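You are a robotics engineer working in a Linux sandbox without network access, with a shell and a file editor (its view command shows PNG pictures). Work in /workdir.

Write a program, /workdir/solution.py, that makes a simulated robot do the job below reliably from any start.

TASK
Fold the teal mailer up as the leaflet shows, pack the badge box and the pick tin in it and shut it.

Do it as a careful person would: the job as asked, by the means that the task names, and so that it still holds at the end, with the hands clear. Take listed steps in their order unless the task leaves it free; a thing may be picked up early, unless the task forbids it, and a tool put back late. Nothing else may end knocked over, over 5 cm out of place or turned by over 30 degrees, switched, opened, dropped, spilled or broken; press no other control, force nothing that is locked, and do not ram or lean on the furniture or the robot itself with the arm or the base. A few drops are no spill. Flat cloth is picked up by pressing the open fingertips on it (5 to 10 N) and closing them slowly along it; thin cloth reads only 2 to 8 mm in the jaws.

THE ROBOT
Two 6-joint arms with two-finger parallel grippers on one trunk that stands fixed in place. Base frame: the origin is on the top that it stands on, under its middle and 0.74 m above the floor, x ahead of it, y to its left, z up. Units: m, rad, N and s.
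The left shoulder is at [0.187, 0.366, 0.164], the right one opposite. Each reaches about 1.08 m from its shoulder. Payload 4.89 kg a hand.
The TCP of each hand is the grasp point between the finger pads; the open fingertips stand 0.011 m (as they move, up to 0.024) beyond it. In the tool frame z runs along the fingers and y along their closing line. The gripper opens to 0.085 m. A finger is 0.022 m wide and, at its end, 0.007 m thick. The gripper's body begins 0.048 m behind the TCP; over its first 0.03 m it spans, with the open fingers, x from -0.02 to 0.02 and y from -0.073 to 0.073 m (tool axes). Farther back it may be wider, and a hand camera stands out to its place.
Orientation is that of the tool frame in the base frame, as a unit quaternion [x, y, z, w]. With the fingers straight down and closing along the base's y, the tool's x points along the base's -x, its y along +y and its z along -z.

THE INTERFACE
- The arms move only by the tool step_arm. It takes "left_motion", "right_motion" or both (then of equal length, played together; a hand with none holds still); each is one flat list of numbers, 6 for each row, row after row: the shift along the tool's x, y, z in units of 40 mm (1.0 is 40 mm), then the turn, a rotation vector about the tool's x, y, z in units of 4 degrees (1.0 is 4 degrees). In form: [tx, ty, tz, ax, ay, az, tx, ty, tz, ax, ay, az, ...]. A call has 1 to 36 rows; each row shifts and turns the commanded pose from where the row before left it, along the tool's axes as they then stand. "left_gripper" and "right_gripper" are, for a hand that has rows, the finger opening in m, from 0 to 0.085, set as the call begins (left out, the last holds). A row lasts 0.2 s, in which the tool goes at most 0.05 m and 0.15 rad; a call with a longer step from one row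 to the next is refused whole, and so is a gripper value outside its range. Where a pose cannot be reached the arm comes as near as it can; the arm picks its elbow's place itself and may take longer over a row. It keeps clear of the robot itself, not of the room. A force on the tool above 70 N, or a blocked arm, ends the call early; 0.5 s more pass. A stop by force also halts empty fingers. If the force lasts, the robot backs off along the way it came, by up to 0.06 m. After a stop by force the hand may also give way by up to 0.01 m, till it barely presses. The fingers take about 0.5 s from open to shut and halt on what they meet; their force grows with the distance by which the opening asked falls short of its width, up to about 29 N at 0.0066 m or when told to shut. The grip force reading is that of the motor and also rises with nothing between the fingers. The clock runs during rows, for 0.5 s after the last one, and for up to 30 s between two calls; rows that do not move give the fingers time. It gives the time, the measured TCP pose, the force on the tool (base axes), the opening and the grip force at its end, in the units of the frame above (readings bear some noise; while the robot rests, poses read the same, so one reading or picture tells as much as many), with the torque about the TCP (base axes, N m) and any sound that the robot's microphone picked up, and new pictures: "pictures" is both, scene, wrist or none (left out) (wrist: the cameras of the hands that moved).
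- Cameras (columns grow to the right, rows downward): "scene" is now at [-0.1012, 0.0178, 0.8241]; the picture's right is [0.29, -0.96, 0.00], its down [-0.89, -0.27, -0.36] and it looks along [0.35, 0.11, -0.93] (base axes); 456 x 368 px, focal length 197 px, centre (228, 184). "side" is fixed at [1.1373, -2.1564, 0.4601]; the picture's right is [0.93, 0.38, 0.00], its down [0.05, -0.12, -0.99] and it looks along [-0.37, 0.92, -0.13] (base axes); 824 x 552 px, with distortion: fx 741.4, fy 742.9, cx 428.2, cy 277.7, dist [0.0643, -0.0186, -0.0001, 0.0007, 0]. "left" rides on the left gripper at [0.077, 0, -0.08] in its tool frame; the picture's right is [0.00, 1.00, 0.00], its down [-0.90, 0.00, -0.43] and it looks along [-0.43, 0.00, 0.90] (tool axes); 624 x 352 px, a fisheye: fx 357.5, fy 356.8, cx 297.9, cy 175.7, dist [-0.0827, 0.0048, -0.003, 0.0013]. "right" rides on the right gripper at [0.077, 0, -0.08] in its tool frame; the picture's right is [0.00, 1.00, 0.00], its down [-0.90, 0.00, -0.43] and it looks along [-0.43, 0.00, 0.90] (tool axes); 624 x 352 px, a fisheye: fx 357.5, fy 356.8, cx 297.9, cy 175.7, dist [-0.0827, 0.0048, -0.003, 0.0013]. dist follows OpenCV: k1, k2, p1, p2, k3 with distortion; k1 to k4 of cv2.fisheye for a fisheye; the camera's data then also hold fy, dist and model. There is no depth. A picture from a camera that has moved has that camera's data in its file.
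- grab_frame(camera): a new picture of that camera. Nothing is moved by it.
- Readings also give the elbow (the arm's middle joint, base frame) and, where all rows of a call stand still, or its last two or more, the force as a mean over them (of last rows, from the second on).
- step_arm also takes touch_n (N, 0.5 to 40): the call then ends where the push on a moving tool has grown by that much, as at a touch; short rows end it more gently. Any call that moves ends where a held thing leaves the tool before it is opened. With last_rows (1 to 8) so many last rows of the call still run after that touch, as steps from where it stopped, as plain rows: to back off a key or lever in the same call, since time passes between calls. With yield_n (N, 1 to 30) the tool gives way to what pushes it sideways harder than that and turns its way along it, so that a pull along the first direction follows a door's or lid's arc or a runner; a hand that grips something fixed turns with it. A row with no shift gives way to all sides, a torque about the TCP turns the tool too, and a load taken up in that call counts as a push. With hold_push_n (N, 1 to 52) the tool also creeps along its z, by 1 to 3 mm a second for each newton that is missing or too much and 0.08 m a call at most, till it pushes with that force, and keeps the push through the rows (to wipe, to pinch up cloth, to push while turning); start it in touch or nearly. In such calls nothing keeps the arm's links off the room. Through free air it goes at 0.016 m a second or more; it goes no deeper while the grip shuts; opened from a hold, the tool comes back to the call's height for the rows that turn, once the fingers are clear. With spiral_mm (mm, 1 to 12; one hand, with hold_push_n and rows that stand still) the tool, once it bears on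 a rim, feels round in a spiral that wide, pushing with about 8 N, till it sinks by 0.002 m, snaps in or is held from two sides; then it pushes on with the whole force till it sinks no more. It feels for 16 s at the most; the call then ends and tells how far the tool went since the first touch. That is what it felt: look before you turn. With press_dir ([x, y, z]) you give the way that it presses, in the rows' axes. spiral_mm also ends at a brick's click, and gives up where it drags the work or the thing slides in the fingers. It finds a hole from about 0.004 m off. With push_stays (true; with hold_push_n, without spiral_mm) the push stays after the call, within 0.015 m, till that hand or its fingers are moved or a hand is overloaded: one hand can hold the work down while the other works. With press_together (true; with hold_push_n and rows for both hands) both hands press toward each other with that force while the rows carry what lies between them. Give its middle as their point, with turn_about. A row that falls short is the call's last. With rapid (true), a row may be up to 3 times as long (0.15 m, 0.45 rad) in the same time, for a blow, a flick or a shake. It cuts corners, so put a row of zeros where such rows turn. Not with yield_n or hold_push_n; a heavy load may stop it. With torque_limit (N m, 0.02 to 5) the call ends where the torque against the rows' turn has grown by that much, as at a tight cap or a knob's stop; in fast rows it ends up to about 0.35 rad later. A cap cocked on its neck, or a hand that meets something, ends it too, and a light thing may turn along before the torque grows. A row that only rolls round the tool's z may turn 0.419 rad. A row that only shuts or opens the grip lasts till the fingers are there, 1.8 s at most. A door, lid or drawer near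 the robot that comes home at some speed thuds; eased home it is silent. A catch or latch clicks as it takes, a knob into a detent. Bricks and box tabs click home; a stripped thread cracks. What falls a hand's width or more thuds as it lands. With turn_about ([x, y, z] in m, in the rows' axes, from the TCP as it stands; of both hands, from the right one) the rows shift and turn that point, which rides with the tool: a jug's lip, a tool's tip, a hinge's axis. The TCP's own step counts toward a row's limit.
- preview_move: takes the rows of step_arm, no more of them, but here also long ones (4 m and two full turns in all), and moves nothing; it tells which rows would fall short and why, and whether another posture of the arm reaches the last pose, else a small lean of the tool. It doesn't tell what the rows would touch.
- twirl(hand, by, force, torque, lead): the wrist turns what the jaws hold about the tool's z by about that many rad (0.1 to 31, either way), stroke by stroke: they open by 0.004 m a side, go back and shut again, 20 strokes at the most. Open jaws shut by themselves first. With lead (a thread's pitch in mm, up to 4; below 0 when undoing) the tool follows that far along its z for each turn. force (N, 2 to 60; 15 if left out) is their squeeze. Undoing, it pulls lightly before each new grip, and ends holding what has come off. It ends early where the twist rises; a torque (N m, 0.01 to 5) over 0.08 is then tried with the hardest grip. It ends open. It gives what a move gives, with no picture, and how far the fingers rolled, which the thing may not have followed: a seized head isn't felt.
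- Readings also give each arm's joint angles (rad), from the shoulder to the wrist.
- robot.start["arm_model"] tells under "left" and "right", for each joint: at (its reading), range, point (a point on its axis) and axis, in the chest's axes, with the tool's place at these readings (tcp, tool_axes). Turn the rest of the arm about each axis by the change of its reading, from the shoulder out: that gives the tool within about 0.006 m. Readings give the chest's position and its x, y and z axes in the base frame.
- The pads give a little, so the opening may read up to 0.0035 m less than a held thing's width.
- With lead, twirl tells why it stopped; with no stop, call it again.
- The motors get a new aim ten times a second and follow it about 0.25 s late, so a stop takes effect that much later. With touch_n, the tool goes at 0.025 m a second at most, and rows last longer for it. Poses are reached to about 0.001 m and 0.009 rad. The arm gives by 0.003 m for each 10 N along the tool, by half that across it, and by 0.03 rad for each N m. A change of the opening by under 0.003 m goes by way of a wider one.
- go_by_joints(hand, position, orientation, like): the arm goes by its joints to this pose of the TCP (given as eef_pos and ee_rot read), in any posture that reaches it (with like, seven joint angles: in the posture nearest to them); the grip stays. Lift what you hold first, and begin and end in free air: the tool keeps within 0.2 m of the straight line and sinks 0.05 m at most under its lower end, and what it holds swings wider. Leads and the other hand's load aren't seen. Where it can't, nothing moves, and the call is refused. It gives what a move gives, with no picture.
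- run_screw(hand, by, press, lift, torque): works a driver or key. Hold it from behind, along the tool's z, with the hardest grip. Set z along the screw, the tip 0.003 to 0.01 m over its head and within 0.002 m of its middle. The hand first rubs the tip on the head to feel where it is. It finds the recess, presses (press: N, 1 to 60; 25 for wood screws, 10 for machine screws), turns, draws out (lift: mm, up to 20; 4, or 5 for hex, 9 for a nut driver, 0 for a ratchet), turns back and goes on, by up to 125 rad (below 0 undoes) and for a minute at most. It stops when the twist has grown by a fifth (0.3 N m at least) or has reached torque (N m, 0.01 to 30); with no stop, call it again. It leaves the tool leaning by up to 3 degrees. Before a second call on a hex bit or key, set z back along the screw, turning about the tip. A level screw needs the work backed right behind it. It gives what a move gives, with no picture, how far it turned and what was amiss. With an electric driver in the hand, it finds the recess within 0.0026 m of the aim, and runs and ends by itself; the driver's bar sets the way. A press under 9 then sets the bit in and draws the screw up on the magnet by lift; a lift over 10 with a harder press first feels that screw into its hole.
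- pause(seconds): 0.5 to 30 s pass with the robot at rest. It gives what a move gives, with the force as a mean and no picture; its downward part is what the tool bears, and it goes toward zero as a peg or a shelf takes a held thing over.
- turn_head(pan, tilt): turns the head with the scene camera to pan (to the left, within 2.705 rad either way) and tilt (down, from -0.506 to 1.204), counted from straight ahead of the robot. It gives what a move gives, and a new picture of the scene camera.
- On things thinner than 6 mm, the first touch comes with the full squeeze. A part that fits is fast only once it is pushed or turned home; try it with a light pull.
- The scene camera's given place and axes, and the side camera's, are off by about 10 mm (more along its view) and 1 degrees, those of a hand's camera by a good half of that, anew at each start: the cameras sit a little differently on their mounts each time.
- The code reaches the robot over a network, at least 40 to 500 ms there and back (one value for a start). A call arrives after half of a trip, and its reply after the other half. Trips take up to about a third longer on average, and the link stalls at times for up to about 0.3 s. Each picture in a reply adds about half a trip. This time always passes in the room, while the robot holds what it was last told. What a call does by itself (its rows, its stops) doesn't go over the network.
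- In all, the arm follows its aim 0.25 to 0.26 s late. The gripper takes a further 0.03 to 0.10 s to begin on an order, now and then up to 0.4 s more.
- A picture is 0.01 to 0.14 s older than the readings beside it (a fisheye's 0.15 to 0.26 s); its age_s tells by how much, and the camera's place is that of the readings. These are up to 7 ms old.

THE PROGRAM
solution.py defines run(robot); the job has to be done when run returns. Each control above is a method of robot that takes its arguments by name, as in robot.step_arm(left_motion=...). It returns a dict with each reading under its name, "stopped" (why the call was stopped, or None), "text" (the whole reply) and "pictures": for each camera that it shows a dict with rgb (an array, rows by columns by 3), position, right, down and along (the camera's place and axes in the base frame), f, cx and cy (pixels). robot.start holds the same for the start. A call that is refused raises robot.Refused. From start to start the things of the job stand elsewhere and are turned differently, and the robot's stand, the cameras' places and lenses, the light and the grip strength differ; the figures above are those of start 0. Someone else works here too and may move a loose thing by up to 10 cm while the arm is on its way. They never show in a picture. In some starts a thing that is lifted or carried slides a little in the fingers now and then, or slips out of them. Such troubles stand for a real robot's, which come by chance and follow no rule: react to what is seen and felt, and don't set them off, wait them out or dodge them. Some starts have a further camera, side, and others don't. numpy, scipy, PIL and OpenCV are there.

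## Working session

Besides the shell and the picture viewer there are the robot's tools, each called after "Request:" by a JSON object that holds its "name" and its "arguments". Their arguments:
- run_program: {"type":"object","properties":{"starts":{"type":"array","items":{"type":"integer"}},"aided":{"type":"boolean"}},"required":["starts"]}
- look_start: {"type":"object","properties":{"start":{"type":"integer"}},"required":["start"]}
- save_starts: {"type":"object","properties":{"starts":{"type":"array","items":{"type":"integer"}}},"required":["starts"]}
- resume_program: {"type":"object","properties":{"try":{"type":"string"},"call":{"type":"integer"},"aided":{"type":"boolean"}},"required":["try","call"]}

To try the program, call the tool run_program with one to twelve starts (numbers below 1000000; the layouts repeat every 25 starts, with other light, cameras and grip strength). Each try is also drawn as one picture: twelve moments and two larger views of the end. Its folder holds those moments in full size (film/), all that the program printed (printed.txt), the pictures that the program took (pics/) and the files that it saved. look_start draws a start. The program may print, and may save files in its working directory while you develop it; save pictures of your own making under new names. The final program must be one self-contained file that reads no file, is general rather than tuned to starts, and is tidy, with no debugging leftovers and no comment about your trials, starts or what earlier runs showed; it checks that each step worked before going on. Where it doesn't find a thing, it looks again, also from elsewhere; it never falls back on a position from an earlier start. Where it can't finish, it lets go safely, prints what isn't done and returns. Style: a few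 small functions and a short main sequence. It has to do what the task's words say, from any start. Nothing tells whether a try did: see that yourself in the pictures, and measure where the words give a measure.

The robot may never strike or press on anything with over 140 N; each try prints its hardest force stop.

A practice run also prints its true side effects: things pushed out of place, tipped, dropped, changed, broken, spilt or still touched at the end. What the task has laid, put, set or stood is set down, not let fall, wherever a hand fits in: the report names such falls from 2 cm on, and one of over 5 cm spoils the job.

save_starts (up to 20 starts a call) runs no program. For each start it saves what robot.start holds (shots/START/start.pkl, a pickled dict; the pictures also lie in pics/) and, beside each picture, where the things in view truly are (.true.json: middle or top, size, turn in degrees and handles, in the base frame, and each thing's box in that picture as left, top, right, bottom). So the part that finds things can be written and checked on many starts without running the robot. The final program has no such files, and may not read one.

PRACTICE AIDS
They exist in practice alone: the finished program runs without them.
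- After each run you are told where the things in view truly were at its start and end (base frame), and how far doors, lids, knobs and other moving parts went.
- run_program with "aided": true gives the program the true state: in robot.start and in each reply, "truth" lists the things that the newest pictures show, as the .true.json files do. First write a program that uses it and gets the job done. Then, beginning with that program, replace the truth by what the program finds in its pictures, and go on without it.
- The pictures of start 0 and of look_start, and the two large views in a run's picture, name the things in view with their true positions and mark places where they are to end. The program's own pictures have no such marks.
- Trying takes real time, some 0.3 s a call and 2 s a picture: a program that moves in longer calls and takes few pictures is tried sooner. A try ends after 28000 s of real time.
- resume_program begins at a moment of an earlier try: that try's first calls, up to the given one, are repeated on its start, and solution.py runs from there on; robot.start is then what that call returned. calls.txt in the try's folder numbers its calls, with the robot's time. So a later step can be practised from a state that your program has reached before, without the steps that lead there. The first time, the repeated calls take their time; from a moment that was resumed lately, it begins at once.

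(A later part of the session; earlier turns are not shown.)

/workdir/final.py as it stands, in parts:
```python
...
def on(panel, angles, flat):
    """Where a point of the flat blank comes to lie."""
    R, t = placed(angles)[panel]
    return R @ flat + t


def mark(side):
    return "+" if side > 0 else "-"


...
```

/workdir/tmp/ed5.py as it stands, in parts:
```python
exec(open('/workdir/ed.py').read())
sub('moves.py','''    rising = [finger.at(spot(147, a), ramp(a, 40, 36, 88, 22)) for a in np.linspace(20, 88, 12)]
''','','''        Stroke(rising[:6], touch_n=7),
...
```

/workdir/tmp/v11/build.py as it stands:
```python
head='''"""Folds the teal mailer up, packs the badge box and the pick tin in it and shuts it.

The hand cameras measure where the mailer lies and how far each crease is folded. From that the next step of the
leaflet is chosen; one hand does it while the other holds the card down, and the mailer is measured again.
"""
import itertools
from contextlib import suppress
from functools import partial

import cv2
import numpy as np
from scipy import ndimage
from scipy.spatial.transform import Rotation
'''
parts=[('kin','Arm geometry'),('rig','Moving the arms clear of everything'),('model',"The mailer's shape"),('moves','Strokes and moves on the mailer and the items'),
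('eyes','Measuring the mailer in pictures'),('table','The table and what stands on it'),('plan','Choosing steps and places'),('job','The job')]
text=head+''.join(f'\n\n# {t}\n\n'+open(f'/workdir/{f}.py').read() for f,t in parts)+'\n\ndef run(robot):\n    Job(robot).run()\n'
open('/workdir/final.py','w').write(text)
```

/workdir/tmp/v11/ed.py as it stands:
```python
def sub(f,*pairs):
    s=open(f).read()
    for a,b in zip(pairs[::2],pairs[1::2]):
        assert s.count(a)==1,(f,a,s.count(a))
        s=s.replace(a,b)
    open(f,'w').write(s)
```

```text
truly, at the end (base frame, m): teal mailer middle [0.269, 0.01, 0.002], turned 87.0 degrees; badge box middle [0.276, 0.013, 0.012], turned -93.0 degrees; teal mailer inside top [0.265, 0.011, 0.003], turned 87.0 degrees; pick tin middle [0.274, 0.011, 0.028], turned 88.0 degrees; teal mailer left wall top middle [0.265, -0.07, 0.06], turned to 93.2 degrees (shut 90.0, open 0.0); teal mailer right wall top middle [0.272, 0.091, 0.06], turned to 93.2 degrees (shut 90.0, open 0.0); teal mailer left front ear middle [0.296, -0.071, 0.031], turned to 89.4 degrees (shut 90.0, open 0.0); teal mailer right front ear middle [0.304, 0.089, 0.031], turned to 89.4 degrees (shut 90.0, open 0.0); teal mailer left lid wing middle [0.265, -0.059, 0.037], turned to 96.2 degrees (shut 90.0, open 0.0); teal mailer right lid wing middle [0.271, 0.08, 0.037], turned to 96.3 degrees (shut 90.0, open 0.0); teal mailer left outer wall middle [0.265, -0.073, 0.031], turned to 89.5 degrees (shut 90.0, open 0.0); teal mailer right outer wall middle [0.273, 0.094, 0.031], turned to 89.5 degrees (shut 90.0, open 0.0); teal mailer left inner wall middle [0.265, -0.066, 0.031], turned to 86.1 degrees (shut 90.0, open 0.0); teal mailer right inner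 wall middle [0.272, 0.087, 0.031], turned to 86.0 degrees (shut 90.0, open 0.0); teal mailer lid middle [0.269, 0.01, 0.058], turned to 91.3 degrees (shut 90.0, open 0.0); teal mailer front wall middle [0.323, 0.008, 0.031], turned to 86.6 degrees (shut 90.0, open 0.0)
truly, parts that move: teal mailer right front ear turns from 90 (shut) to 0 (open) degrees: -0 at the start, -27.9 to 162.1 on the way, 89.4 at the end; teal mailer right wall top turns from 90 (shut) to 0 (open) degrees: 0 at the start, -0.2 to 95.1 on the way, 93.2 at the end; teal mailer right outer wall turns from 90 (shut) to 0 (open) degrees: -0 at the start, -0.2 to 90.4 on the way, 89.5 at the end; teal mailer right inner wall turns from 90 (shut) to 0 (open) degrees: 0 at the start, 0 to 108.4 on the way, 86 at the end; teal mailer front wall turns from 90 (shut) to 0 (open) degrees: 0 at the start, 0 to 148.7 on the way, 86.6 at the end; teal mailer right back ear turns from 90 (shut) to 0 (open) degrees: 0 at the start, -27.2 to 155.2 on the way, 89.5 at the end; teal mailer back wall turns from 90 (shut) to 0 (open) degrees: -0 at the start, -0.2 to 147.9 on the way, 91.3 at the end; teal mailer left front ear turns from 90 (shut) to 0 (open) degrees: -0 at the start, -27.9 to 164.9 on the way, 89.4 at the end
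survey 10 (0.238 0.004 72) err(6.0 3.9 0.0) leaflet (-0.323 0.240 104) badge(0.127 -0.251 45) pick (0.165 0.273 37) pan (-170 170) (-170 170) | cal 8 err(-0.3 0.2 0.3) (98 98 98 96 96 98 99 97)
52 slide l44 -> 97% () err(-0.5 0.1 0.2) (0.275 0.030 58)
70 tuck l19 -> 98% (64) err(-0.2 -0.1 0.1) tuck=44
105 B l13 -> 98% (0) err(-0.5 -0.4 -0.2) B=85 tuck=13 eB+=-12 eB-=-12
137 F r41 -> 98% (94) err(-0.0 0.7 0.2) F=85 eF+=-11 eF-=-9
174 eB+ l38 -> 95% (23) err(-0.2 0.2 -0.0) tuck15/11 eB+=80
196 eF+ l19 -> 97% (9) err(-0.2 0.2 -0.2) -> 97% (22) err(-0.6 0.3 -0.1) eF+=82
224 slide l109 -> 97% () err(-0.1 1.0 0.2) (0.255 0.010 119)
243 eB- r27 -> 93% (22) err(0.4 -0.1 0.4) eB-84/87 eB-=84
267 eF- r27 -> 96% (6) err(0.5 0.4 0.4) eF-83/86 -> 95% (12) err(0.1 0.7 0.3) eF-=88
295 wall- r16 -> 96% (15 15 27) err(0.5 1.4 -0.2) F=85 B=86 eF-=70 eB-=84 o-=52 t-=49 i-=48
353 wall- r16 -> 98% (100 3) err(0.0 1.7 0.1) tuck16/12 F=85 B=86 L-
389 slide l115 -> 98% () err(-0.1 1.5 -0.2) (0.272 0.010 87)
407 wall+ l24 -> 97% (104 0) err(-0.2 1.4 -0.1) F=85 B=86 L+
458 pack badge l (0.128 -0.265 43) to box -> 97% () err(-0.7 1.2 0.1) packed 1 badge(3 -8 12 0 0) pick (259 121 8 -49 0)
493 pack pick  r (0.162 0.268 37) to box -> 96% () err(-0.1 1.3 0.1) packed 2 badge(3 -8 12 0 0) pick (1 -7 28 1 0)
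527 w+ l57 -> 98% (33) err(-0.3 1.3 0.1) w+=97
550 w- r61 -> 96% (29) err(-0.6 1.6 -0.1) w-=97
573 bend r51 -> 93% (79) err(-1.0 1.1 -0.1) tuck57/60 tuck=57
597 shut r29 -> 97% (42 0) err(0.1 1.3 0.1) lid=91 tuck=88
The mailer is folded, packed and shut.
real 2241 sim 1218 calls 625

start 4014: the program ran to its end; ended at 1361 s after 591 calls; force stops 0; side effects: none; picture: runs/088_start4014/film.png
truly, at the start (base frame, m): teal mailer middle [0.295, -0.065, 0.002], turned 111.0 degrees; badge box middle [0.276, -0.401, 0.009], turned 9.0 degrees; teal mailer inside top [0.292, -0.067, 0.003], turned 111.0 degrees; pick tin middle [0.171, 0.26, 0.008], turned -1.0 degrees; teal mailer right front ear middle [0.334, 0.06, 0.002], turned to -0.0 degrees (shut 90.0, open 0.0); teal mailer front wall middle [0.372, -0.036, 0.002], turned to 0.0 degrees (shut 90.0, open 0.0); teal mailer left inner wall middle [0.359, -0.232, 0.002], turned to 0.0 degrees (shut 90.0, open 0.0); teal mailer left front ear middle [0.407, -0.133, 0.002], turned to -0.0 degrees (shut 90.0, open 0.0); teal mailer right outer wall middle [0.255, 0.04, 0.002], turned to -0.0 degrees (shut 90.0, open 0.0); teal mailer right wall top middle [0.244, 0.071, 0.002], turned to 0.0 degrees (shut 90.0, open 0.0); teal mailer left wall top middle [0.347, -0.202, 0.002], turned to 0.0 degrees (shut 90.0, open 0.0); teal mailer right inner wall middle [0.232, 0.101, 0.002], turned to 0.0 degrees (shut 90.0, open 0.0); teal mailer left outer wall middle [0.335, -0.171, 0.002], turned to -0.0 degrees (shut 90.0, open 0.0); teal mailer left back ear middle [0.257, -0.19, 0.002], turned to 0.0 degrees (shut 90.0, open 0.0)
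truly, at the end (base frame, m): teal mailer middle [0.316, -0.109, 0.002], turned 86.0 degrees; badge box middle [0.322, -0.107, 0.012], turned 86.0 degrees; teal mailer inside top [0.312, -0.109, 0.003], turned 86.0 degrees; pick tin middle [0.324, -0.11, 0.028], turned -93.0 degrees; teal mailer left wall top middle [0.31, -0.189, 0.061], turned to 88.3 degrees (shut 90.0, open 0.0); teal mailer right wall top middle [0.321, -0.029, 0.06], turned to 93.8 degrees (shut 90.0, open 0.0); teal mailer right front ear middle [0.353, -0.031, 0.031], turned to 89.4 degrees (shut 90.0, open 0.0); teal mailer left front ear middle [0.342, -0.191, 0.031], turned to 89.4 degrees (shut 90.0, open 0.0); teal mailer right lid wing middle [0.32, -0.04, 0.037], turned to 97.5 degrees (shut 90.0, open 0.0); teal mailer left lid wing middle [0.31, -0.177, 0.037], turned to 100.1 degrees (shut 90.0, open 0.0); teal mailer right outer wall middle [0.322, -0.026, 0.031], turned to 89.5 degrees (shut 90.0, open 0.0); teal mailer left outer wall middle [0.31, -0.193, 0.031], turned to 89.5 degrees (shut 90.0, open 0.0); teal mailer left inner wall middle [0.31, -0.185, 0.032], turned to 91.0 degrees (shut 90.0, open 0.0); teal mailer right inner wall middle [0.321, -0.033, 0.031], turned to 85.5 degrees (shut 90.0, open 0.0); teal mailer lid middle [0.316, -0.109, 0.058], turned to 91.3 degrees (shut 90.0, open 0.0); teal mailer front wall middle [0.37, -0.113, 0.031], turned to 86.2 degrees (shut 90.0, open 0.0)
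truly, parts that move: teal mailer right front ear turns from 90 (shut) to 0 (open) degrees: -0 at the start, -30.1 to 161.8 on the way, 89.4 at the end; teal mailer front wall turns from 90 (shut) to 0 (open) degrees: 0 at the start, 0 to 149.3 on the way, 86.2 at the end; teal mailer left inner wall turns from 90 (shut) to 0 (open) degrees: 0 at the start, 0 to 110.3 on the way, 91 at the end; teal mailer left front ear turns from 90 (shut) to 0 (open) degrees: -0 at the start, -30.1 to 164 on the way, 89.4 at the end; teal mailer right outer wall turns from 90 (shut) to 0 (open) degrees: -0 at the start, -0.2 to 90.4 on the way, 89.5 at the end; teal mailer right wall top turns from 90 (shut) to 0 (open) degrees: 0 at the start, -0.7 to 94.8 on the way, 93.8 at the end; teal mailer left wall top turns from 90 (shut) to 0 (open) degrees: 0 at the start, -0.2 to 93.1 on the way, 88.3 at the end; teal mailer right inner wall turns from 90 (shut) to 0 (open) degrees: 0 at the start, 0 to 109.4 on the way, 85.5 at the end
survey 10 (0.292 -0.061 111) err(5.0 1.5 -0.3) leaflet (-0.243 0.100 84) badge(0.273 -0.402 9) pick (0.164 0.269 -180) pan (-170 170) (-170 170) | cal 8 err(-0.1 0.2 -0.2) (98 98 99 98 99 95 98 98)
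56 tuck r11 -> 98% (64) err(-0.4 0.7 -0.3) tuck=46
91 B r24 -> 97% (0) err(0.1 0.5 0.0) B=87 tuck=14 eB+=-15 eB-=-15
122 F r27 -> 98% (94) err(0.2 1.9 0.3) tuck14/11 F=86 eF+=-12 eF-=-11
157 eB- r10 -> 91% (20) err(0.3 1.0 0.2) tuck14/11 eB-79/83 eB-=79
178 eF- r21 -> 95% (5) err(0.5 1.5 0.4) tuck14/11 eF-83/88 eB-79/83 -> 95% (10) err(0.5 1.6 0.3) eB-79/83 -> 94% (23) err(0.8 1.5 0.4) eF-82/88 eB-79/83 eF-=82
212 slide l77 -> 96% () err(-0.1 1.7 0.1) eF-82/88 (0.326 -0.111 85)
228 eB+ l23 -> 88% (23) err(0.0 1.2 0.0) eF-84/88 eB+=82
250 eF+ l47 -> 93% (8) err(-0.2 0.9 0.2) eF-83/88 -> 94% (21) err(-0.5 0.9 0.1) eF-84/88 eF+=83
276 wall+ l16 -> 92% (94 2) err(-0.2 1.6 0.8) tuck16/12 eF-83/88 lid1/6 B90/87 F=84 B=90 L+
333 wall- r21 -> 89% (9 15 30) err(0.2 1.5 1.0) tuck15/12 lid1/6 eF-84/88 -> 90% (18 15 80) err(0.3 1.6 0.7) lid1/6 B89/86 F=85 B=89 eF-=70 eB-=77 o-=51 t-=51 i-=53
389 wall- r51 -> 94% (98 0) err(-0.4 1.5 0.1) tuck16/12 lid1/6 F=85 B=89 L-
422 pack badge l (0.270 -0.404 8) to box -> 95% () err(-0.9 2.4 -0.1) tuck15/10 packed 1 badge(2 -8 12 -0 0) pick (359 180 8 -86 0)
459 pack pick  r (0.169 0.260 -180) to box -> 97% () err(0.0 1.9 0.2) tuck12/8 packed 2 badge(2 -8 12 0 0) pick (-0 -11 28 0 0)
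490 w+ l72 -> 96% (30) err(0.1 1.7 -0.4) w+=98
513 w- r31 -> 94% (29) err(-0.1 2.1 0.1) w-=101
536 bend r52 -> 91% (64) err(-0.4 1.9 0.0) tuck=55
563 shut r27 -> 96% (42 0) err(-0.6 1.6 0.2) lid=91 tuck=88
The mailer is folded, packed and shut.
real 2484 sim 1359 calls 591

start 4015: the program ran to its end; ended at 1330 s after 696 calls; force stops 0; side effects: none; picture: runs/088_start4015/film.png
truly, at the start (base frame, m): teal mailer middle [0.203, -0.005, 0.002], turned 89.0 degrees; badge box middle [0.196, -0.377, 0.009], turned 11.0 degrees; teal mailer inside top [0.199, -0.005, 0.003], turned 89.0 degrees; pick tin middle [0.226, 0.362, 0.008], turned -148.0 degrees; teal mailer right front ear middle [0.284, 0.097, 0.002], turned to -0.0 degrees (shut 90.0, open 0.0)
truly, at the end (base frame, m): teal mailer middle [0.297, -0.135, 0.002], turned 100.0 degrees; badge box middle [0.305, -0.13, 0.012], turned -80.0 degrees; teal mailer inside top [0.293, -0.136, 0.003], turned 100.0 degrees; pick tin middle [0.306, -0.133, 0.028], turned 101.0 degrees; teal mailer right wall top middle [0.283, -0.056, 0.06], turned to 94.0 degrees (shut 90.0, open 0.0); teal mailer left wall top middle [0.312, -0.214, 0.06], turned to 93.7 degrees (shut 90.0, open 0.0); teal mailer right front ear middle [0.312, -0.051, 0.03], turned to 89.4 degrees (shut 90.0, open 0.0); teal mailer left front ear middle [0.341, -0.209, 0.03], turned to 89.4 degrees (shut 90.0, open 0.0); teal mailer right lid wing middle [0.284, -0.068, 0.037], turned to 98.9 degrees (shut 90.0, open 0.0); teal mailer left lid wing middle [0.309, -0.204, 0.037], turned to 97.6 degrees (shut 90.0, open 0.0); teal mailer right outer wall middle [0.282, -0.053, 0.031], turned to 89.5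 degrees (shut 90.0, open 0.0); teal mailer left outer wall middle [0.312, -0.218, 0.031], turned to 89.5 degrees (shut 90.0, open 0.0); teal mailer right inner wall middle [0.283, -0.06, 0.031], turned to 85.3 degrees (shut 90.0, open 0.0); teal mailer left inner wall middle [0.311, -0.21, 0.031], turned to 85.6 degrees (shut 90.0, open 0.0); teal mailer lid middle [0.297, -0.135, 0.058], turned to 91.3 degrees (shut 90.0, open 0.0); teal mailer front wall middle [0.35, -0.126, 0.031], turned to 88.7 degrees (shut 90.0, open 0.0)
truly, parts that move: teal mailer right front ear turns from 90 (shut) to 0 (open) degrees: -0 at the start, -28 to 160 on the way, 89.4 at the end; teal mailer front wall turns from 90 (shut) to 0 (open) degrees: 0 at the start, 0 to 148.7 on the way, 88.7 at the end; teal mailer right outer wall turns from 90 (shut) to 0 (open) degrees: -0 at the start, -0.2 to 90.4 on the way, 89.5 at the end; teal mailer right wall top turns from 90 (shut) to 0 (open) degrees: 0 at the start, -0.1 to 94.9 on the way, 94 at the end; teal mailer right inner wall turns from 90 (shut) to 0 (open) degrees: 0 at the start, 0 to 110.7 on the way, 85.3 at the end; teal mailer left front ear turns from 90 (shut) to 0 (open) degrees: -0 at the start, -28 to 163.4 on the way, 89.4 at the end; teal mailer right back ear turns from 90 (shut) to 0 (open) degrees: 0 at the start, -28 to 172 on the way, 89.5 at the end; teal mailer back wall turns from 90 (shut) to 0 (open) degrees: -0 at the start, -0.1 to 148.7 on the way, 91.3 at the end
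survey 10 (0.209 -0.008 90) err(-2.9 -6.4 0.6) leaflet (-0.195 0.008 96) badge(0.194 -0.370 11) pick (0.231 0.360 32) pan (-170 170) (-170 170) | cal 8 err(-0.8 -0.9 0.3) (98 98 97 95 96 98 97 97)
52 slide r33 -> 97% () err(-1.5 -0.7 0.1) (0.256 -0.062 121)
74 tuck r27 -> 98% (60) err(-1.4 -0.3 0.1) tuck=45
108 B r22 -> 98% (0) err(-0.7 -1.1 0.1) B=86 tuck=14 eB+=-13 eB-=-13
139 F r33 -> 98% (94) err(-0.8 0.6 0.5) F=86 eF+=-11 eF-=-10
176 eB- r21 -> 81% (21) err(-0.5 0.1 0.1) eB-=77
200 eF- r18 -> 96% (6) err(-0.7 0.5 0.4) eF-82/86 -> 95% (15) err(-0.6 0.3 0.3) eF-89/86 eF-=89
227 slide l115 -> 97% () err(-1.2 -0.4 0.4) (0.314 -0.115 86)
243 slide l117 -> 96% () err(-0.4 -0.3 0.1) (0.285 -0.129 106)
260 eB+ l12 -> 95% (28) err(-0.9 -0.2 0.3) eB+=90
284 eF+ l59 -> 96% (9) err(-0.8 -0.4 0.4) -> 96% (27) err(-1.1 -0.7 0.3) eF+=81
311 wall+ l16 -> 95% (32 15 0) err(-0.9 0.2 0.3) t+91/76 eF+82/89 i+67/103 F=84 B=86 eF+=70 eB+=89 o+=90 t+=91 i+=67
370 wall+ l16 -> 96% (98 2) err(-1.1 0.2 0.3) eF-82/86 F=87 B=88 L+
407 wall- r32 -> 96% (104 0) err(-1.1 -0.0 0.2) F=88 B=86 L-
460 pack badge l (0.195 -0.373 10) to (0.090 -0.220 158) -> 97% () err(-1.2 -0.2 0.3) packed 0 badge(-52 216 9 59 0) pick (503 -10 8 -67 0)
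495 pack badge l (0.097 -0.226 156) to box -> 96% () err(-0.7 0.0 0.4) packed 1 badge(4 -8 12 -1 0) pick (503 -13 8 -68 0)
527 pack pick  r (0.227 0.359 32) to (0.270 0.260 77) -> 96% () err(-1.1 -0.2 0.4) packed 1 badge(5 -8 12 -1 0) pick (398 -39 8 -23 0)
562 pack pick  l (0.272 0.257 77) to box -> 96% () err(-0.7 -0.2 0.1) packed 2 badge(4 -9 12 0 0) pick (2 -9 28 0 0)
593 w+ l60 -> 96% (29) err(-0.5 -0.2 0.0) w+=99
615 w- r7 -> 94% (27) err(-1.4 0.4 0.2) w-=99
640 bend r52 -> 89% (42) err(-0.8 -0.1 0.1) tuck55/59 tuck=55
667 shut r29 -> 97% (43 0) err(-1.3 -0.7 0.3) lid=91 tuck=88
The mailer is folded, packed and shut.
real 2409 sim 1330 calls 696

start 4016: the program ran to its end; ended at 1453 s after 603 calls; force stops 0; side effects: none; picture: runs/088_start4016/film.png
truly, at the start (base frame, m): teal mailer middle [0.255, -0.002, 0.002], turned 92.0 degrees; badge box middle [0.157, -0.269, 0.009], turned -92.0 degrees; teal mailer inside top [0.251, -0.002, 0.003], turned 92.0 degrees; pick tin middle [0.263, 0.46, 0.008], turned 27.0 degrees; teal mailer left front ear middle [0.34, -0.102, 0.002], turned to -0.0 degrees (shut 90.0, open 0.0); teal mailer front wall middle [0.337, 0.001, 0.002], turned to 0.0 degrees (shut 90.0, open 0.0); teal mailer left wall top middle [0.261, -0.148, 0.002], turned to 0.0 degrees (shut 90.0, open 0.0); teal mailer left inner wall middle [0.263, -0.18, 0.002], turned to 0.0 degrees (shut 90.0, open 0.0); teal mailer left outer wall middle [0.26, -0.115, 0.002], turned to -0.0 degrees (shut 90.0, open 0.0); teal mailer right front ear middle [0.331, 0.104, 0.002], turned to -0.0 degrees (shut 90.0, open 0.0)
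truly, at the end (base frame, m): teal mailer middle [0.328, 0.104, 0.002], turned 97.0 degrees; badge box middle [0.336, 0.105, 0.012], turned -83.0 degrees; teal mailer inside top [0.324, 0.103, 0.003], turned 97.0 degrees; pick tin middle [0.335, 0.105, 0.028], turned 98.0 degrees; teal mailer left wall top middle [0.338, 0.024, 0.06], turned to 92.5 degrees (shut 90.0, open 0.0); teal mailer right wall top middle [0.318, 0.183, 0.06], turned to 93.3 degrees (shut 90.0, open 0.0); teal mailer left front ear middle [0.369, 0.028, 0.031], turned to 89.4 degrees (shut 90.0, open 0.0); teal mailer right front ear middle [0.349, 0.187, 0.031], turned to 89.4 degrees (shut 90.0, open 0.0); teal mailer left lid wing middle [0.336, 0.033, 0.037], turned to 92.5 degrees (shut 90.0, open 0.0); teal mailer right lid wing middle [0.319, 0.173, 0.037], turned to 96.4 degrees (shut 90.0, open 0.0); teal mailer left outer wall middle [0.339, 0.021, 0.031], turned to 89.5 degrees (shut 90.0, open 0.0); teal mailer right outer wall middle [0.318, 0.187, 0.031], turned to 89.5 degrees (shut 90.0, open 0.0); teal mailer left inner wall middle [0.338, 0.028, 0.031], turned to 86.8 degrees (shut 90.0, open 0.0); teal mailer right inner wall middle [0.319, 0.179, 0.031], turned to 86.0 degrees (shut 90.0, open 0.0); teal mailer lid middle [0.328, 0.104, 0.058], turned to 91.3 degrees (shut 90.0, open 0.0); teal mailer front wall middle [0.382, 0.11, 0.031], turned to 87.1 degrees (shut 90.0, open 0.0)
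truly, parts that move: teal mailer left front ear turns from 90 (shut) to 0 (open) degrees: -0 at the start, -27.8 to 164.1 on the way, 89.4 at the end; teal mailer front wall turns from 90 (shut) to 0 (open) degrees: 0 at the start, 0 to 148.6 on the way, 87.1 at the end; teal mailer left wall top turns from 90 (shut) to 0 (open) degrees: 0 at the start, -0.1 to 94.3 on the way, 92.5 at the end; teal mailer left inner wall turns from 90 (shut) to 0 (open) degrees: 0 at the start, 0 to 108.2 on the way, 86.8 at the end; teal mailer left outer wall turns from 90 (shut) to 0 (open) degrees: -0 at the start, -0.8 to 90.4 on the way, 89.5 at the end; teal mailer right front ear turns from 90 (shut) to 0 (open) degrees: -0 at the start, -27.8 to 171 on the way, 89.4 at the end; teal mailer right outer wall turns from 90 (shut) to 0 (open) degrees: -0 at the start, -0.6 to 90.4 on the way, 89.5 at the end; teal mailer right wall top turns from 90 (shut) to 0 (open) degrees: 0 at the start, -0.7 to 96.4 on the way, 93.3 at the end
survey 10 (0.251 0.001 92) err(2.9 3.9 0.0) leaflet (-0.175 0.088 91) badge(0.151 -0.264 90) pick (0.262 0.455 27) pan (-170 170) (-170 170) | cal 8 err(-0.1 -0.5 0.3) (98 97 97 96 95 97 99 99)
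53 slide r32 -> 97% () err(-0.1 -0.5 0.2) (0.317 0.028 72)
74 tuck l19 -> 98% (52) err(-0.4 -0.5 0.2) tuck=51
108 B l3 -> 98% (0) err(0.0 -0.8 0.2) B=87 tuck=13 eB+=-14 eB-=-14
142 F r41 -> 98% (94) err(-0.1 -0.3 0.1) F=86 eF+=-11 eF-=-9
176 eB+ l25 -> 94% (24) err(-0.1 -0.5 0.2) eB+=80
196 eF+ l23 -> 98% (9) err(0.2 0.1 0.4) -> 97% (22) err(-0.2 -0.6 0.2) eF+=88
221 slide l84 -> 97% () err(-0.0 0.4 0.1) (0.327 0.099 97)
238 eB- r26 -> 95% (23) err(0.3 -0.1 0.3) eB-=81
257 eF- r47 -> 96% (6) err(0.2 -0.0 0.2) eF-84/87 -> 96% (14) err(0.1 -0.3 0.1) eF-=90
284 wall+ l16 -> 98% (16 15 31) err(-0.1 0.5 0.5) t+52/56 F=85 B=85 eF+=70 eB+=81 o+=52 t+=52 i+=50
338 wall+ l16 -> 97% (100 2) err(-0.3 0.2 0.4) F=86 B=85 L+
371 wall- r40 -> 98% (106 0) err(-0.7 0.7 0.3) F=85 B=85 L-
421 pack badge l (0.160 -0.271 88) to box -> 97% () err(-0.6 0.7 0.5) packed 1 badge(1 -8 12 -1 0) pick (364 10 8 -72 0)
455 pack pick  l (0.265 0.453 27) to (0.340 0.370 43) -> 97% () err(-0.7 0.4 0.4) packed 1 badge(1 -8 12 -0 0) pick (264 -53 8 -55 0)
487 pack pick  l (0.343 0.368 43) to box -> 97% () err(-0.7 0.6 0.5) packed 2 badge(1 -8 12 -1 0) pick (1 -8 28 0 0)
515 w+ l25 -> 97% (33) err(-0.2 0.7 0.2) w+=96
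535 w- r76 -> 97% (35) err(-0.6 0.8 0.1) w-=92
556 bend r50 -> 95% (70) err(-0.4 0.4 0.2) tuck=56
578 shut r30 -> 98% (42 0) err(-0.6 0.5 0.3) lid85/91 lid=85 tuck=94
The mailer is folded, packed and shut.
real 2375 sim 1452 calls 603

start 4021: the program ran to its end; ended at 1582 s after 757 calls; force stops 1, the hardest at 70 N; side effects: none; picture: runs/088_start4021/film.png
truly, at the start (base frame, m): teal mailer middle [0.263, 0.097, 0.002], turned 81.0 degrees; badge box middle [0.156, -0.273, 0.009], turned -163.0 degrees; teal mailer inside top [0.259, 0.097, 0.003], turned 81.0 degrees; pick tin middle [0.289, 0.423, 0.008], turned 90.0 degrees; teal mailer left front ear middle [0.327, -0.017, 0.002], turned to -0.0 degrees (shut 90.0, open 0.0); teal mailer front wall middle [0.344, 0.084, 0.002], turned to 0.0 degrees (shut 90.0, open 0.0); teal mailer right front ear middle [0.358, 0.186, 0.002], turned to -0.0 degrees (shut 90.0, open 0.0); teal mailer left outer wall middle [0.246, -0.015, 0.002], turned to -0.0 degrees (shut 90.0, open 0.0); teal mailer left wall top middle [0.241, -0.047, 0.002], turned to 0.0 degrees (shut 90.0, open 0.0); teal mailer left inner wall middle [0.236, -0.079, 0.002], turned to 0.0 degrees (shut 90.0, open 0.0)
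truly, at the end (base frame, m): teal mailer middle [0.316, 0.046, 0.002], turned 100.0 degrees; badge box middle [0.156, -0.273, 0.009], turned -163.0 degrees; teal mailer inside top [0.312, 0.045, 0.003], turned 100.0 degrees; pick tin middle [0.289, 0.423, 0.008], turned 90.0 degrees; teal mailer tuck flap middle [0.251, 0.034, 0.187], turned to 10.9 degrees (shut 90.0, open 0.0); teal mailer right lid wing middle [0.237, 0.127, 0.111], turned to -0.9 degrees (shut 90.0, open 0.0); teal mailer left lid wing middle [0.269, -0.057, 0.111], turned to -1.3 degrees (shut 90.0, open 0.0); teal mailer right wall top middle [0.302, 0.125, 0.06], turned to 93.1 degrees (shut 90.0, open 0.0); teal mailer left inner wall middle [0.344, -0.115, 0.048], turned to -29.3 degrees (shut 90.0, open 0.0); teal mailer right front ear middle [0.333, 0.13, 0.031], turned to 89.4 degrees (shut 90.0, open 0.0); teal mailer left wall top middle [0.338, -0.084, 0.041], turned to -0.0 degrees (shut 90.0, open 0.0); teal mailer lid middle [0.254, 0.035, 0.111], turned to -1.1 degrees (shut 90.0, open 0.0); teal mailer left front ear middle [0.36, -0.025, 0.031], turned to 96.0 degrees (shut 90.0, open 0.0); teal mailer right outer wall middle [0.301, 0.128, 0.031], turned to 89.5 degrees (shut 90.0, open 0.0); teal mailer right inner wall middle [0.303, 0.121, 0.031], turned to 86.2 degrees (shut 90.0, open 0.0); teal mailer front wall middle [0.369, 0.055, 0.031], turned to 86.1 degrees (shut 90.0, open 0.0)
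truly, parts that move: teal mailer left front ear turns from 90 (shut) to 0 (open) degrees: -0 at the start, -27.9 to 165.3 on the way, 96 at the end; teal mailer front wall turns from 90 (shut) to 0 (open) degrees: 0 at the start, 0 to 148.8 on the way, 86.1 at the end; teal mailer right front ear turns from 90 (shut) to 0 (open) degrees: -0 at the start, -27.9 to 167.7 on the way, 89.4 at the end; teal mailer left outer wall turns from 90 (shut) to 0 (open) degrees: -0 at the start, -1.5 to 88.3 on the way, 39.7 at the end; teal mailer left wall top turns from 90 (shut) to 0 (open) degrees: 0 at the start, -12.4 to 1.1 on the way, -0 at the end; teal mailer left inner wall turns from 90 (shut) to 0 (open) degrees: 0 at the start, -67.2 to 2.7 on the way, -29.3 at the end; teal mailer right outer wall turns from 90 (shut) to 0 (open) degrees: -0 at the start, -0.2 to 90.5 on the way, 89.5 at the end; teal mailer right wall top turns from 90 (shut) to 0 (open) degrees: 0 at the start, 0 to 94.8 on the way, 93.1 at the end
rr(0.2 -0.4 0.3) eB+=79
208 eF+ l14 -> 97% (8) err(0.1 0.0 0.3) eF+84/89 -> 97% (22) err(-0.1 -0.1 0.3) eF+85/89 eF+=85
238 eB- r27 -> 85% (24) err(0.8 -0.2 0.2) eB-81/84 eB-=81
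262 eF- r48 -> 96% (4) err(0.4 0.1 0.4) -> 95% (6) err(0.3 -0.1 0.3) eF-68/79 -> 96% (24) err(0.7 -0.1 0.2) eF-=76
296 slide l107 -> 97% () err(0.4 0.4 0.3) (0.314 0.142 64)
313 wall+ l16 -> 96% (97 3) err(0.1 1.1 0.2) F=84 B=84 L+
373 wall- r29 [the right hand slid off] -> 96% (30 4 52) err(0.5 1.0 0.3) i--9/-24 t--8/1 F=84 B=85 eF-=70 eB-=82 o-=30 t-=-8 i-=-9
404 eF- r20 -> 96% (4) err(0.2 1.1 0.4) i--9/-24 t--8/1 -> 96% (10) err(0.5 0.9 0.2) i--9/-24 t--8/1 eF-=86
433 wall- r30 [the right hand slid off] -> 95% (28 4 48) err(-0.1 1.1 0.3) i--8/-25 t--8/1 F=84 B=84 eF-=70 eB-=82 o-=38 t-=-8 i-=-8
462 slide l69 MOVED? err(-0.0 1.1 0.3) eF-70/87 [the mailer has been moved] -> 92% () err(0.4 0.6 0.2) eF-70/87 i--8/-25 (0.309 0.145 65)
478 eF- r21 -> 95% (10) err(0.2 1.3 0.1) i--8/-25 t--8/1 eF-8/91 -> 95% (9) err(0.4 0.9 0.1) i--8/-25 t--8/1 eF-96/91 -> 95% (20) err(1.0 0.7 0.1) i--8/-25 t--8/1 eF-94/91 eF-=94
511 wall- r31 [the right hand slid off] -> 92% (27 4 38) err(0.2 1.1 0.0) i--9/-30 t--9/-0 F=84 B=84 eF-=70 eB-=82 o-=37 t-=-9 i-=-9
540 eF- r21 -> 91% (9) err(0.4 1.0 0.2) i--9/-30 t--9/-0 eF-9/93 -> 91% (9) err(0.4 0.8 0.0) i--9/-30 t--9/-0 eF-97/93 -> 91% (21) err(0.9 0.5 0.0) i--9/-30 t--9/-0 eF-96/93 o-26/30 eF-=96
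571 wall- r31 [the right hand felt nothing] -> 95% (29 4 48) err(0.4 0.8 0.2) i--12/-30 t--11/-0 F=84 B=84 eF-=70 eB-=82 o-=27 t-=-11 i-=-12
598 slide l69 -> 96% () err(0.5 0.6 -0.1) i--12/-30 eF-70/92 t--11/-0 (0.312 0.097 88)
616 eF- r27 -> 95% (4) err(-0.1 0.5 -0.1) i--12/-30 t--11/-0 -> 94% (10) err(0.1 0.2 -0.2) i--12/-30 t--11/-0 eF-99/94 -> 94% (22) err(0.8 0.1 0.1) i--12/-30 t--11/-0 eF-90/94 eF-=90
650 wall- r40 [the right hand slid off] -> 92% (28 3 36) err(0.2 0.6 0.2) i--8/-31 t--8/-0 eF-90/94 F=84 B=84 eF-=70 eB-=82 o-=35 t-=-8 i-=-8
679 eF- r27 -> 91% (4) err(0.0 1.1 0.3) i--8/-31 t--8/-0 eF-93/96 -> 90% (8) err(0.4 0.7 0.2) i--8/-31 t--8/-0 eF-100/96 -> 91% (21) err(0.9 0.9 0.3) i--8/-31 t--8/-0 eF-92/96 o-25/30 eF-=92
711 wall- r40 [the right hand slid off] -> 92% (28 4 38) err(-0.1 1.0 0.2) i--8/-29 t--9/-0 F=84 B=84 eF-=70 eB-=82 o-=36 t-=-9 i-=-8
739 slide l71 -> 93% () err(0.2 0.5 0.1) i--8/-29 t--9/-0 eF-70/96 (0.315 0.046 100)
757 ?
Not done: front ear- and what follows.
[the step 'front ear-' does not succeed]
real 2737 sim 1581 calls 757

start 4023: the program ran to its end; ended at 1194 s after 603 calls; force stops 0; side effects: none; picture: runs/088_start4023/film.png
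truly, at the start (base frame, m): teal mailer middle [0.24, 0.068, 0.002], turned 68.0 degrees; badge box middle [0.103, -0.245, 0.009], turned 69.0 degrees; teal mailer inside top [0.236, 0.069, 0.003], turned 68.0 degrees; pick tin middle [0.203, 0.373, 0.008], turned 104.0 degrees; teal mailer front wall middle [0.316, 0.038, 0.002], turned to 0.0 degrees (shut 90.0, open 0.0); teal mailer left front ear middle [0.276, -0.058, 0.002], turned to -0.0 degrees (shut 90.0, open 0.0); teal mailer right front ear middle [0.353, 0.133, 0.002], turned to -0.0 degrees (shut 90.0, open 0.0); teal mailer left outer wall middle [0.198, -0.037, 0.002], turned to -0.0 degrees (shut 90.0, open 0.0); teal mailer left wall top middle [0.185, -0.067, 0.002], turned to 0.0 degrees (shut 90.0, open 0.0)
truly, at the end (base frame, m): teal mailer middle [0.299, 0.149, 0.002], turned 76.0 degrees; badge box middle [0.307, 0.147, 0.012], turned 75.0 degrees; teal mailer inside top [0.295, 0.15, 0.003], turned 76.0 degrees; pick tin middle [0.306, 0.147, 0.028], turned 76.0 degrees; teal mailer right wall top middle [0.318, 0.227, 0.06], turned to 93.8 degrees (shut 90.0, open 0.0); teal mailer left wall top middle [0.279, 0.071, 0.06], turned to 92.7 degrees (shut 90.0, open 0.0); teal mailer right front ear middle [0.349, 0.219, 0.031], turned to 89.4 degrees (shut 90.0, open 0.0); teal mailer left front ear middle [0.309, 0.063, 0.031], turned to 89.4 degrees (shut 90.0, open 0.0); teal mailer right outer wall middle [0.319, 0.23, 0.031], turned to 89.5 degrees (shut 90.0, open 0.0); teal mailer right lid wing middle [0.311, 0.216, 0.037], turned to 100.1 degrees (shut 90.0, open 0.0); teal mailer left lid wing middle [0.277, 0.082, 0.037], turned to 94.6 degrees (shut 90.0, open 0.0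); teal mailer left outer wall middle [0.278, 0.068, 0.031], turned to 89.5 degrees (shut 90.0, open 0.0); teal mailer right inner wall middle [0.317, 0.223, 0.031], turned to 85.4 degrees (shut 90.0, open 0.0); teal mailer left inner wall middle [0.28, 0.075, 0.031], turned to 86.6 degrees (shut 90.0, open 0.0); teal mailer front wall middle [0.352, 0.135, 0.031], turned to 85.7 degrees (shut 90.0, open 0.0); teal mailer lid middle [0.295, 0.15, 0.058], turned to 94.4 degrees (shut 90.0, open 0.0)
truly, parts that move: teal mailer front wall turns from 90 (shut) to 0 (open) degrees: 0 at the start, 0 to 147.6 on the way, 85.7 at the end; teal mailer left front ear turns from 90 (shut) to 0 (open) degrees: -0 at the start, -25.6 to 158.9 on the way, 89.4 at the end; teal mailer right front ear turns from 90 (shut) to 0 (open) degrees: -0 at the start, -25.6 to 165.3 on the way, 89.4 at the end; teal mailer left outer wall turns from 90 (shut) to 0 (open) degrees: -0 at the start, -1.3 to 90.4 on the way, 89.5 at the end; teal mailer left wall top turns from 90 (shut) to 0 (open) degrees: 0 at the start, -1.4 to 96 on the way, 92.7 at the end; teal mailer right wall top turns from 90 (shut) to 0 (open) degrees: 0 at the start, -0.1 to 94.9 on the way, 93.8 at the end; teal mailer right outer wall turns from 90 (shut) to 0 (open) degrees: -0 at the start, -0.2 to 90.4 on the way, 89.5 at the end; teal mailer right inner wall turns from 90 (shut) to 0 (open) degrees: 0 at the start, 0 to 109.1 on the way, 85.4 at the end
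survey 10 (0.245 0.068 68) err(2.0 -4.6 0.1) leaflet (-0.230 0.160 86) badge(0.104 -0.256 69) pick (0.209 0.341 104) pan (-170 170) (-170 170) | cal 8 err(-0.6 -0.7 -0.1) (98 98 95 96 99 97 97 99)
54 slide l34 -> 97% () err(-0.5 -0.5 -0.1) (0.256 0.078 58)
75 tuck l19 -> 98% (58) err(-0.9 -0.8 0.1) tuck=42
112 B l26 -> 98% (0) err(-0.8 -1.1 -0.2) B=85 tuck=13 eB+=-12 eB-=-13
143 F r41 -> 98% (93) err(-1.1 -0.0 -0.0) F=85 eF+=-8 eF-=-8
180 eB+ l26 -> 96% (23) err(-0.4 -0.8 -0.1) eB+=79
201 eF+ l16 -> 97% (9) err(-0.6 -0.4 -0.1) tuck14/11 eF+82/87 -> 97% (22) err(-0.7 -0.8 -0.1) eF+83/87 eF+=83
229 slide l94 -> 97% () err(-0.7 -0.6 0.0) tuck14/11 eF+84/87 (0.295 0.132 72)
246 eB- r20 -> 96% (28) err(-0.5 -0.1 -0.3) eB-=87
269 eF- r59 -> 95% (9) err(-0.4 -0.1 -0.0) -> 96% (18) err(-0.6 -0.4 -0.1) eF-87/84 eF-=87
297 wall+ l16 -> 98% (98 2) err(-0.9 0.4 0.1) eF-88/84 F=85 B=87 L+
357 wall- r36 -> 97% (104 0) err(-0.5 -0.1 0.2) F=85 B=85 L-
409 pack badge l (0.103 -0.246 69) to box -> 97% () err(-1.0 0.4 0.3) packed 1 badge(1 -9 12 -0 0) pick (214 141 8 25 0)
443 pack pick  r (0.205 0.372 104) to (0.080 0.230 148) -> 97% () err(-0.8 0.2 0.4) packed 1 badge(1 -9 12 -1 0) pick (30 233 8 -19 0)
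476 pack pick  r (0.079 0.228 58) to box -> 97% () err(-0.6 0.4 0.0) packed 2 badge(0 -9 12 -1 0) pick (0 -8 28 0 0)
508 w+ l7 -> 97% (31) err(-0.3 0.2 0.3) w+=100
529 w- r46 -> 97% (35) err(-0.7 -0.0 -0.2) w-=94
552 bend r34 -> 94% (38) err(-0.6 0.2 -0.0) tuck=58
576 shut r17 -> 98% (44 0) err(-0.9 0.2 0.1) lid91/94 lid=91 tuck=88
The mailer is folded, packed and shut.
real 2183 sim 1193 calls 603
```

```bash
cd /workdir; show(){ echo "## $1 $2"; sed -n "/=== call $2$/,/=== call/p" runs/$1/log.txt | grep -E "^  [0-9]+ [0-9-]+ |heard|stopped|plan" | head -$3 | cut -c1-130; }; show 088_start4021 373 16; show 088_start4021 433 16; show 086_start3103 461 16; show 088_start4023 357 14; grep -h "70 N" -B3 runs/088_start4000/log.txt runs/088_start4021/log.txt | cut -c1-140
```

```text
## 088_start4021 373
  plan 0 ('(78 -15 63)', '(0.0 1.0 -0.0)', '(0.21 -0.00)')
  384 - l (78 -17 68) g0 F(0 -0 -1)   
  385 - l (79 -15 61) g0 F(-0 2 43) i+=90 t+=91  
  388 0 r (-223 0 4) g0 F(0 0 0)  H44/85 
  391 1 r (-223 -0 2) g0 F(-1 -0 -0) i+=88 t+=93 H43/85 
  392 2 r (-222 0 1) g0 F(0 0 0)  H44/84 
  393 3 r! (-217 -0 1) g0 F(-1 0 0) i-=0 H44/84 
  394 4 r (-215 -0 0) g0 F(-11 0 0) i+=85 i-=-10 o-=6 t-=-9 H43/84 M(1 -1 -0 2)
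  395 5 r (-171 -1 51) g0 F(-3 0 1) eB-=87 eF-=87 i-=-67 o-=72 t-=-12 H43/84 
## 088_start4021 433
  plan 0 ('(78 -15 63)', '(0.0 1.0 -0.0)', '(0.21 -0.00)')
  443 - l (79 -15 67) g0 F(1 0 0) lid=-1  
  444 - l (79 -14 61) g0 F(-0 3 41)   
  447 0 r (-224 -0 4) g0 F(-0 -0 -0)  H44/85 
  449 1 r (-224 1 2) g0 F(1 -1 0)  H43/85 
  450 2 r (-224 0 0) g0 F(-0 1 3)  H45/85 
  451 3 r! (-223 1 0) g0 F(-1 0 -1) t+=95 H44/85 
  452 4 r (-211 1 0) g0 F(-2 -1 4) i-=-26 H45/85 
  453 5 r (-152 1 50) g0 F(-2 0 1) eB-=89 eF-=89 i-=-63 o-=88 t-=-8 H45/85 
## 086_start3103 461
  plan 0 ('(78 -15 64)', '(1.0 0.0 0.0)', '(-0.00 -0.29)')
  471 - l (78 -16 68) g0 F(0 -1 1)   
  472 - l (78 -14 61) g0 F(0 1 41)   
  474 0 r (-224 0 4) g0 F(0 -1 0)  H44/84 
  477 1 r (-224 0 1) g0 F(0 -0 0)  H45/84 
  478 2 r (-223 1 0) g0 F(1 -1 0)  H44/84 
  479 3 r! (-216 -0 1) g0 F(-1 -0 0)  H44/84 
  480 4 r (-216 1 0) g0 F(-17 -0 2)  H43/84 
  481 5 r (-174 1 51) g0 F(-2 -1 2) i-=55 o-=7 t-=13 H44/84 M(2 -1 -1 0)
## 088_start4023 357
  plan 0 ('(78 -15 64)', '(1.0 0.0 0.0)', '(-0.00 -0.29)')
  368 - l (77 -16 68) g0 F(-0 -0 -1)   
  369 - l (78 -16 61) g0 F(1 0 41) i+=86 t+=95  
  372 0 r (-224 -1 4) g0 F(0 0 0)  H40/84 
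  375 1 r (-223 0 1) g0 F(-1 0 0)  H41/84 
  376 2 r (-222 0 0) g0 F(-1 1 3)  H41/84 
  377 3 r! (-221 0 0) g0 F(-0 1 -0)  H41/84 
  378 4 r (-216 -0 0) g0 F(-13 -1 7) i-=0 H41/84 
  379 5 r (-180 0 50) g0 F(-1 -0 1) i-=50 o-=6 t-=13 H41/84 M(2 -0 -0 0)
  380 6 r (-229 1 36) g0 F(-0 -0 -0) i-=22 o-=-1 t-=-0 H40/84 M(2 -0 -0 0)
  382 7 r (-225 -0 3) g0 F(0 0 0)  H43/84 M(2 -0 -0 0)
  383 8 r (-190 -1 37) g0 F(-1 0 0) i-=34 o-=7 t-=6 H44/84 M(2 -0 -0 1)
  384 9 r (-98 1 62) g0 F(-1 -1 1) eB-=88 eF-=88 i-=23 o+=90 o-=81 t-=3 H44/84 M(6 -0 -1 0)
  385 10 r (-77 -1 72) g0 F(1 -1 9) i-=51 o-=90 t-=16 H44/84 M(6 -0 -1 0)
  95 7 l (1 285 4) g0 F(-1 -0 -0)  H43/28 M(-1 -2 -1 0)
  96 8 l! (2 268 19) g0 F(1 4 2) tuck=29 H42/28 M(-1 -2 -1 0)
[the left hand stopped: stopped in row 6 (left hand): the force on the tool changed by as much as was asked; th]
    stopped: stopped in row 2 (right hand): the force on the tool passed its limit at 70 N (the readings are from after the stop); the comma
--
=== call 262
r48
  plan 0 ('(50 5 7)', '(1.0 0.0 -0.3)', '(0.25 -0.25)')
    stopped: stopped in row 1 (left hand): the force on the tool passed its limit at 70 N (the readings are from after the stop); the comman
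```

```bash
cd /workdir; export OMP_NUM_THREADS=1 OPENBLAS_NUM_THREADS=1; python - <<'EOF'
from ed import sub
sub('moves.py','flat = on("inner" + mark(side), angles, [side * 206.5, 0, 0])[2] < 15','flat = bool(on("inner" + mark(side), angles, [side * 206.5, 0, 0])[2] < 15)')
EOF
python build.py; cp final.py solution.py; cp *.py tmp/v12/; awk 'length>130' solution.py
(python tmp/q4.py; timeout 100 python mock.py 0 12 | tail -1 | cut -c1-600) & timeout 100 python mock.py 1 6 | tail -1 | cut -c1-400; wait; python -c "
import importlib.util as u; s=u.spec_from_file_location('s','solution.py'); m=u.module_from_spec(s); s.loader.exec_module(m); print(m.run)"
```

```text
        (views, bare), points = self.shown, np.vstack([GRID[self.inset > 0] + CELL * shift for shift in np.arange(-0.4, 0.5, 0.2)])
373 F=84 B=84 tuck=14 eF-=76 eB-=81 L+ [-206.    0.    2.] 26 (np.float64(0.029215240398529924), 'right')
433 F=84 B=84 tuck=11 eF-=86 eB-=82 o-=22 t-=-8 i-=-9 L+ [-202.    0.   29.] 19 (np.float64(0.030412678575404247), 'right')
511 F=84 B=83 tuck=12 eF-=94 eB-=82 o-=27 t-=-8 i-=-8 L+ [-198.    0.   42.] 19 (np.float64(0.03123573442047674), 'right')
571 F=84 B=84 tuck=11 eF-=96 eB-=82 o-=26 t-=-9 i-=-9 L+ [-199.    0.   38.] 19 (np.float64(0.031000197148193118), 'right')
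6 OK slides 1 robot 769 cpu 29 | (0.266 0.124 79) l16 tuck, l16 back, r28 front, l85 SLIDE(0.308 0.140 67)<18s>, l26 eB+, l16 eF+, r29 eB-, r40 eF-, l16 wall+, r27 wall-, badge:l pack, pick :l(0.330 0.360 172) pack, pick :l pack, l38 wing+, r28 wing-, r26 bend, r6 shut,
12 OK slides 3 robot 715 cpu 56 | (0.234 -0.022 96) r36 SLIDE(0.264 -0.035 125)<18s>, r28 tuck, r26 back, r21 front, r38 eB-, r21 eF-, l76 SLIDE(0.247 -0.027 66), l3 eB+, l31 eF+, l16 wall+, l76 SLIDE(0.250 -0.027 94), r12 wall-, badge:l(0.270 -0.350 126) pack, badge:l pack, pick :r(0.233 0.345 -170) drag, pick :r(0.240 0.230 16) pack, pick :l pack, l63 wing+, r49 wing-, r49 bend, r30 shut,
<function run at 0x7f131e0ecf40>
```

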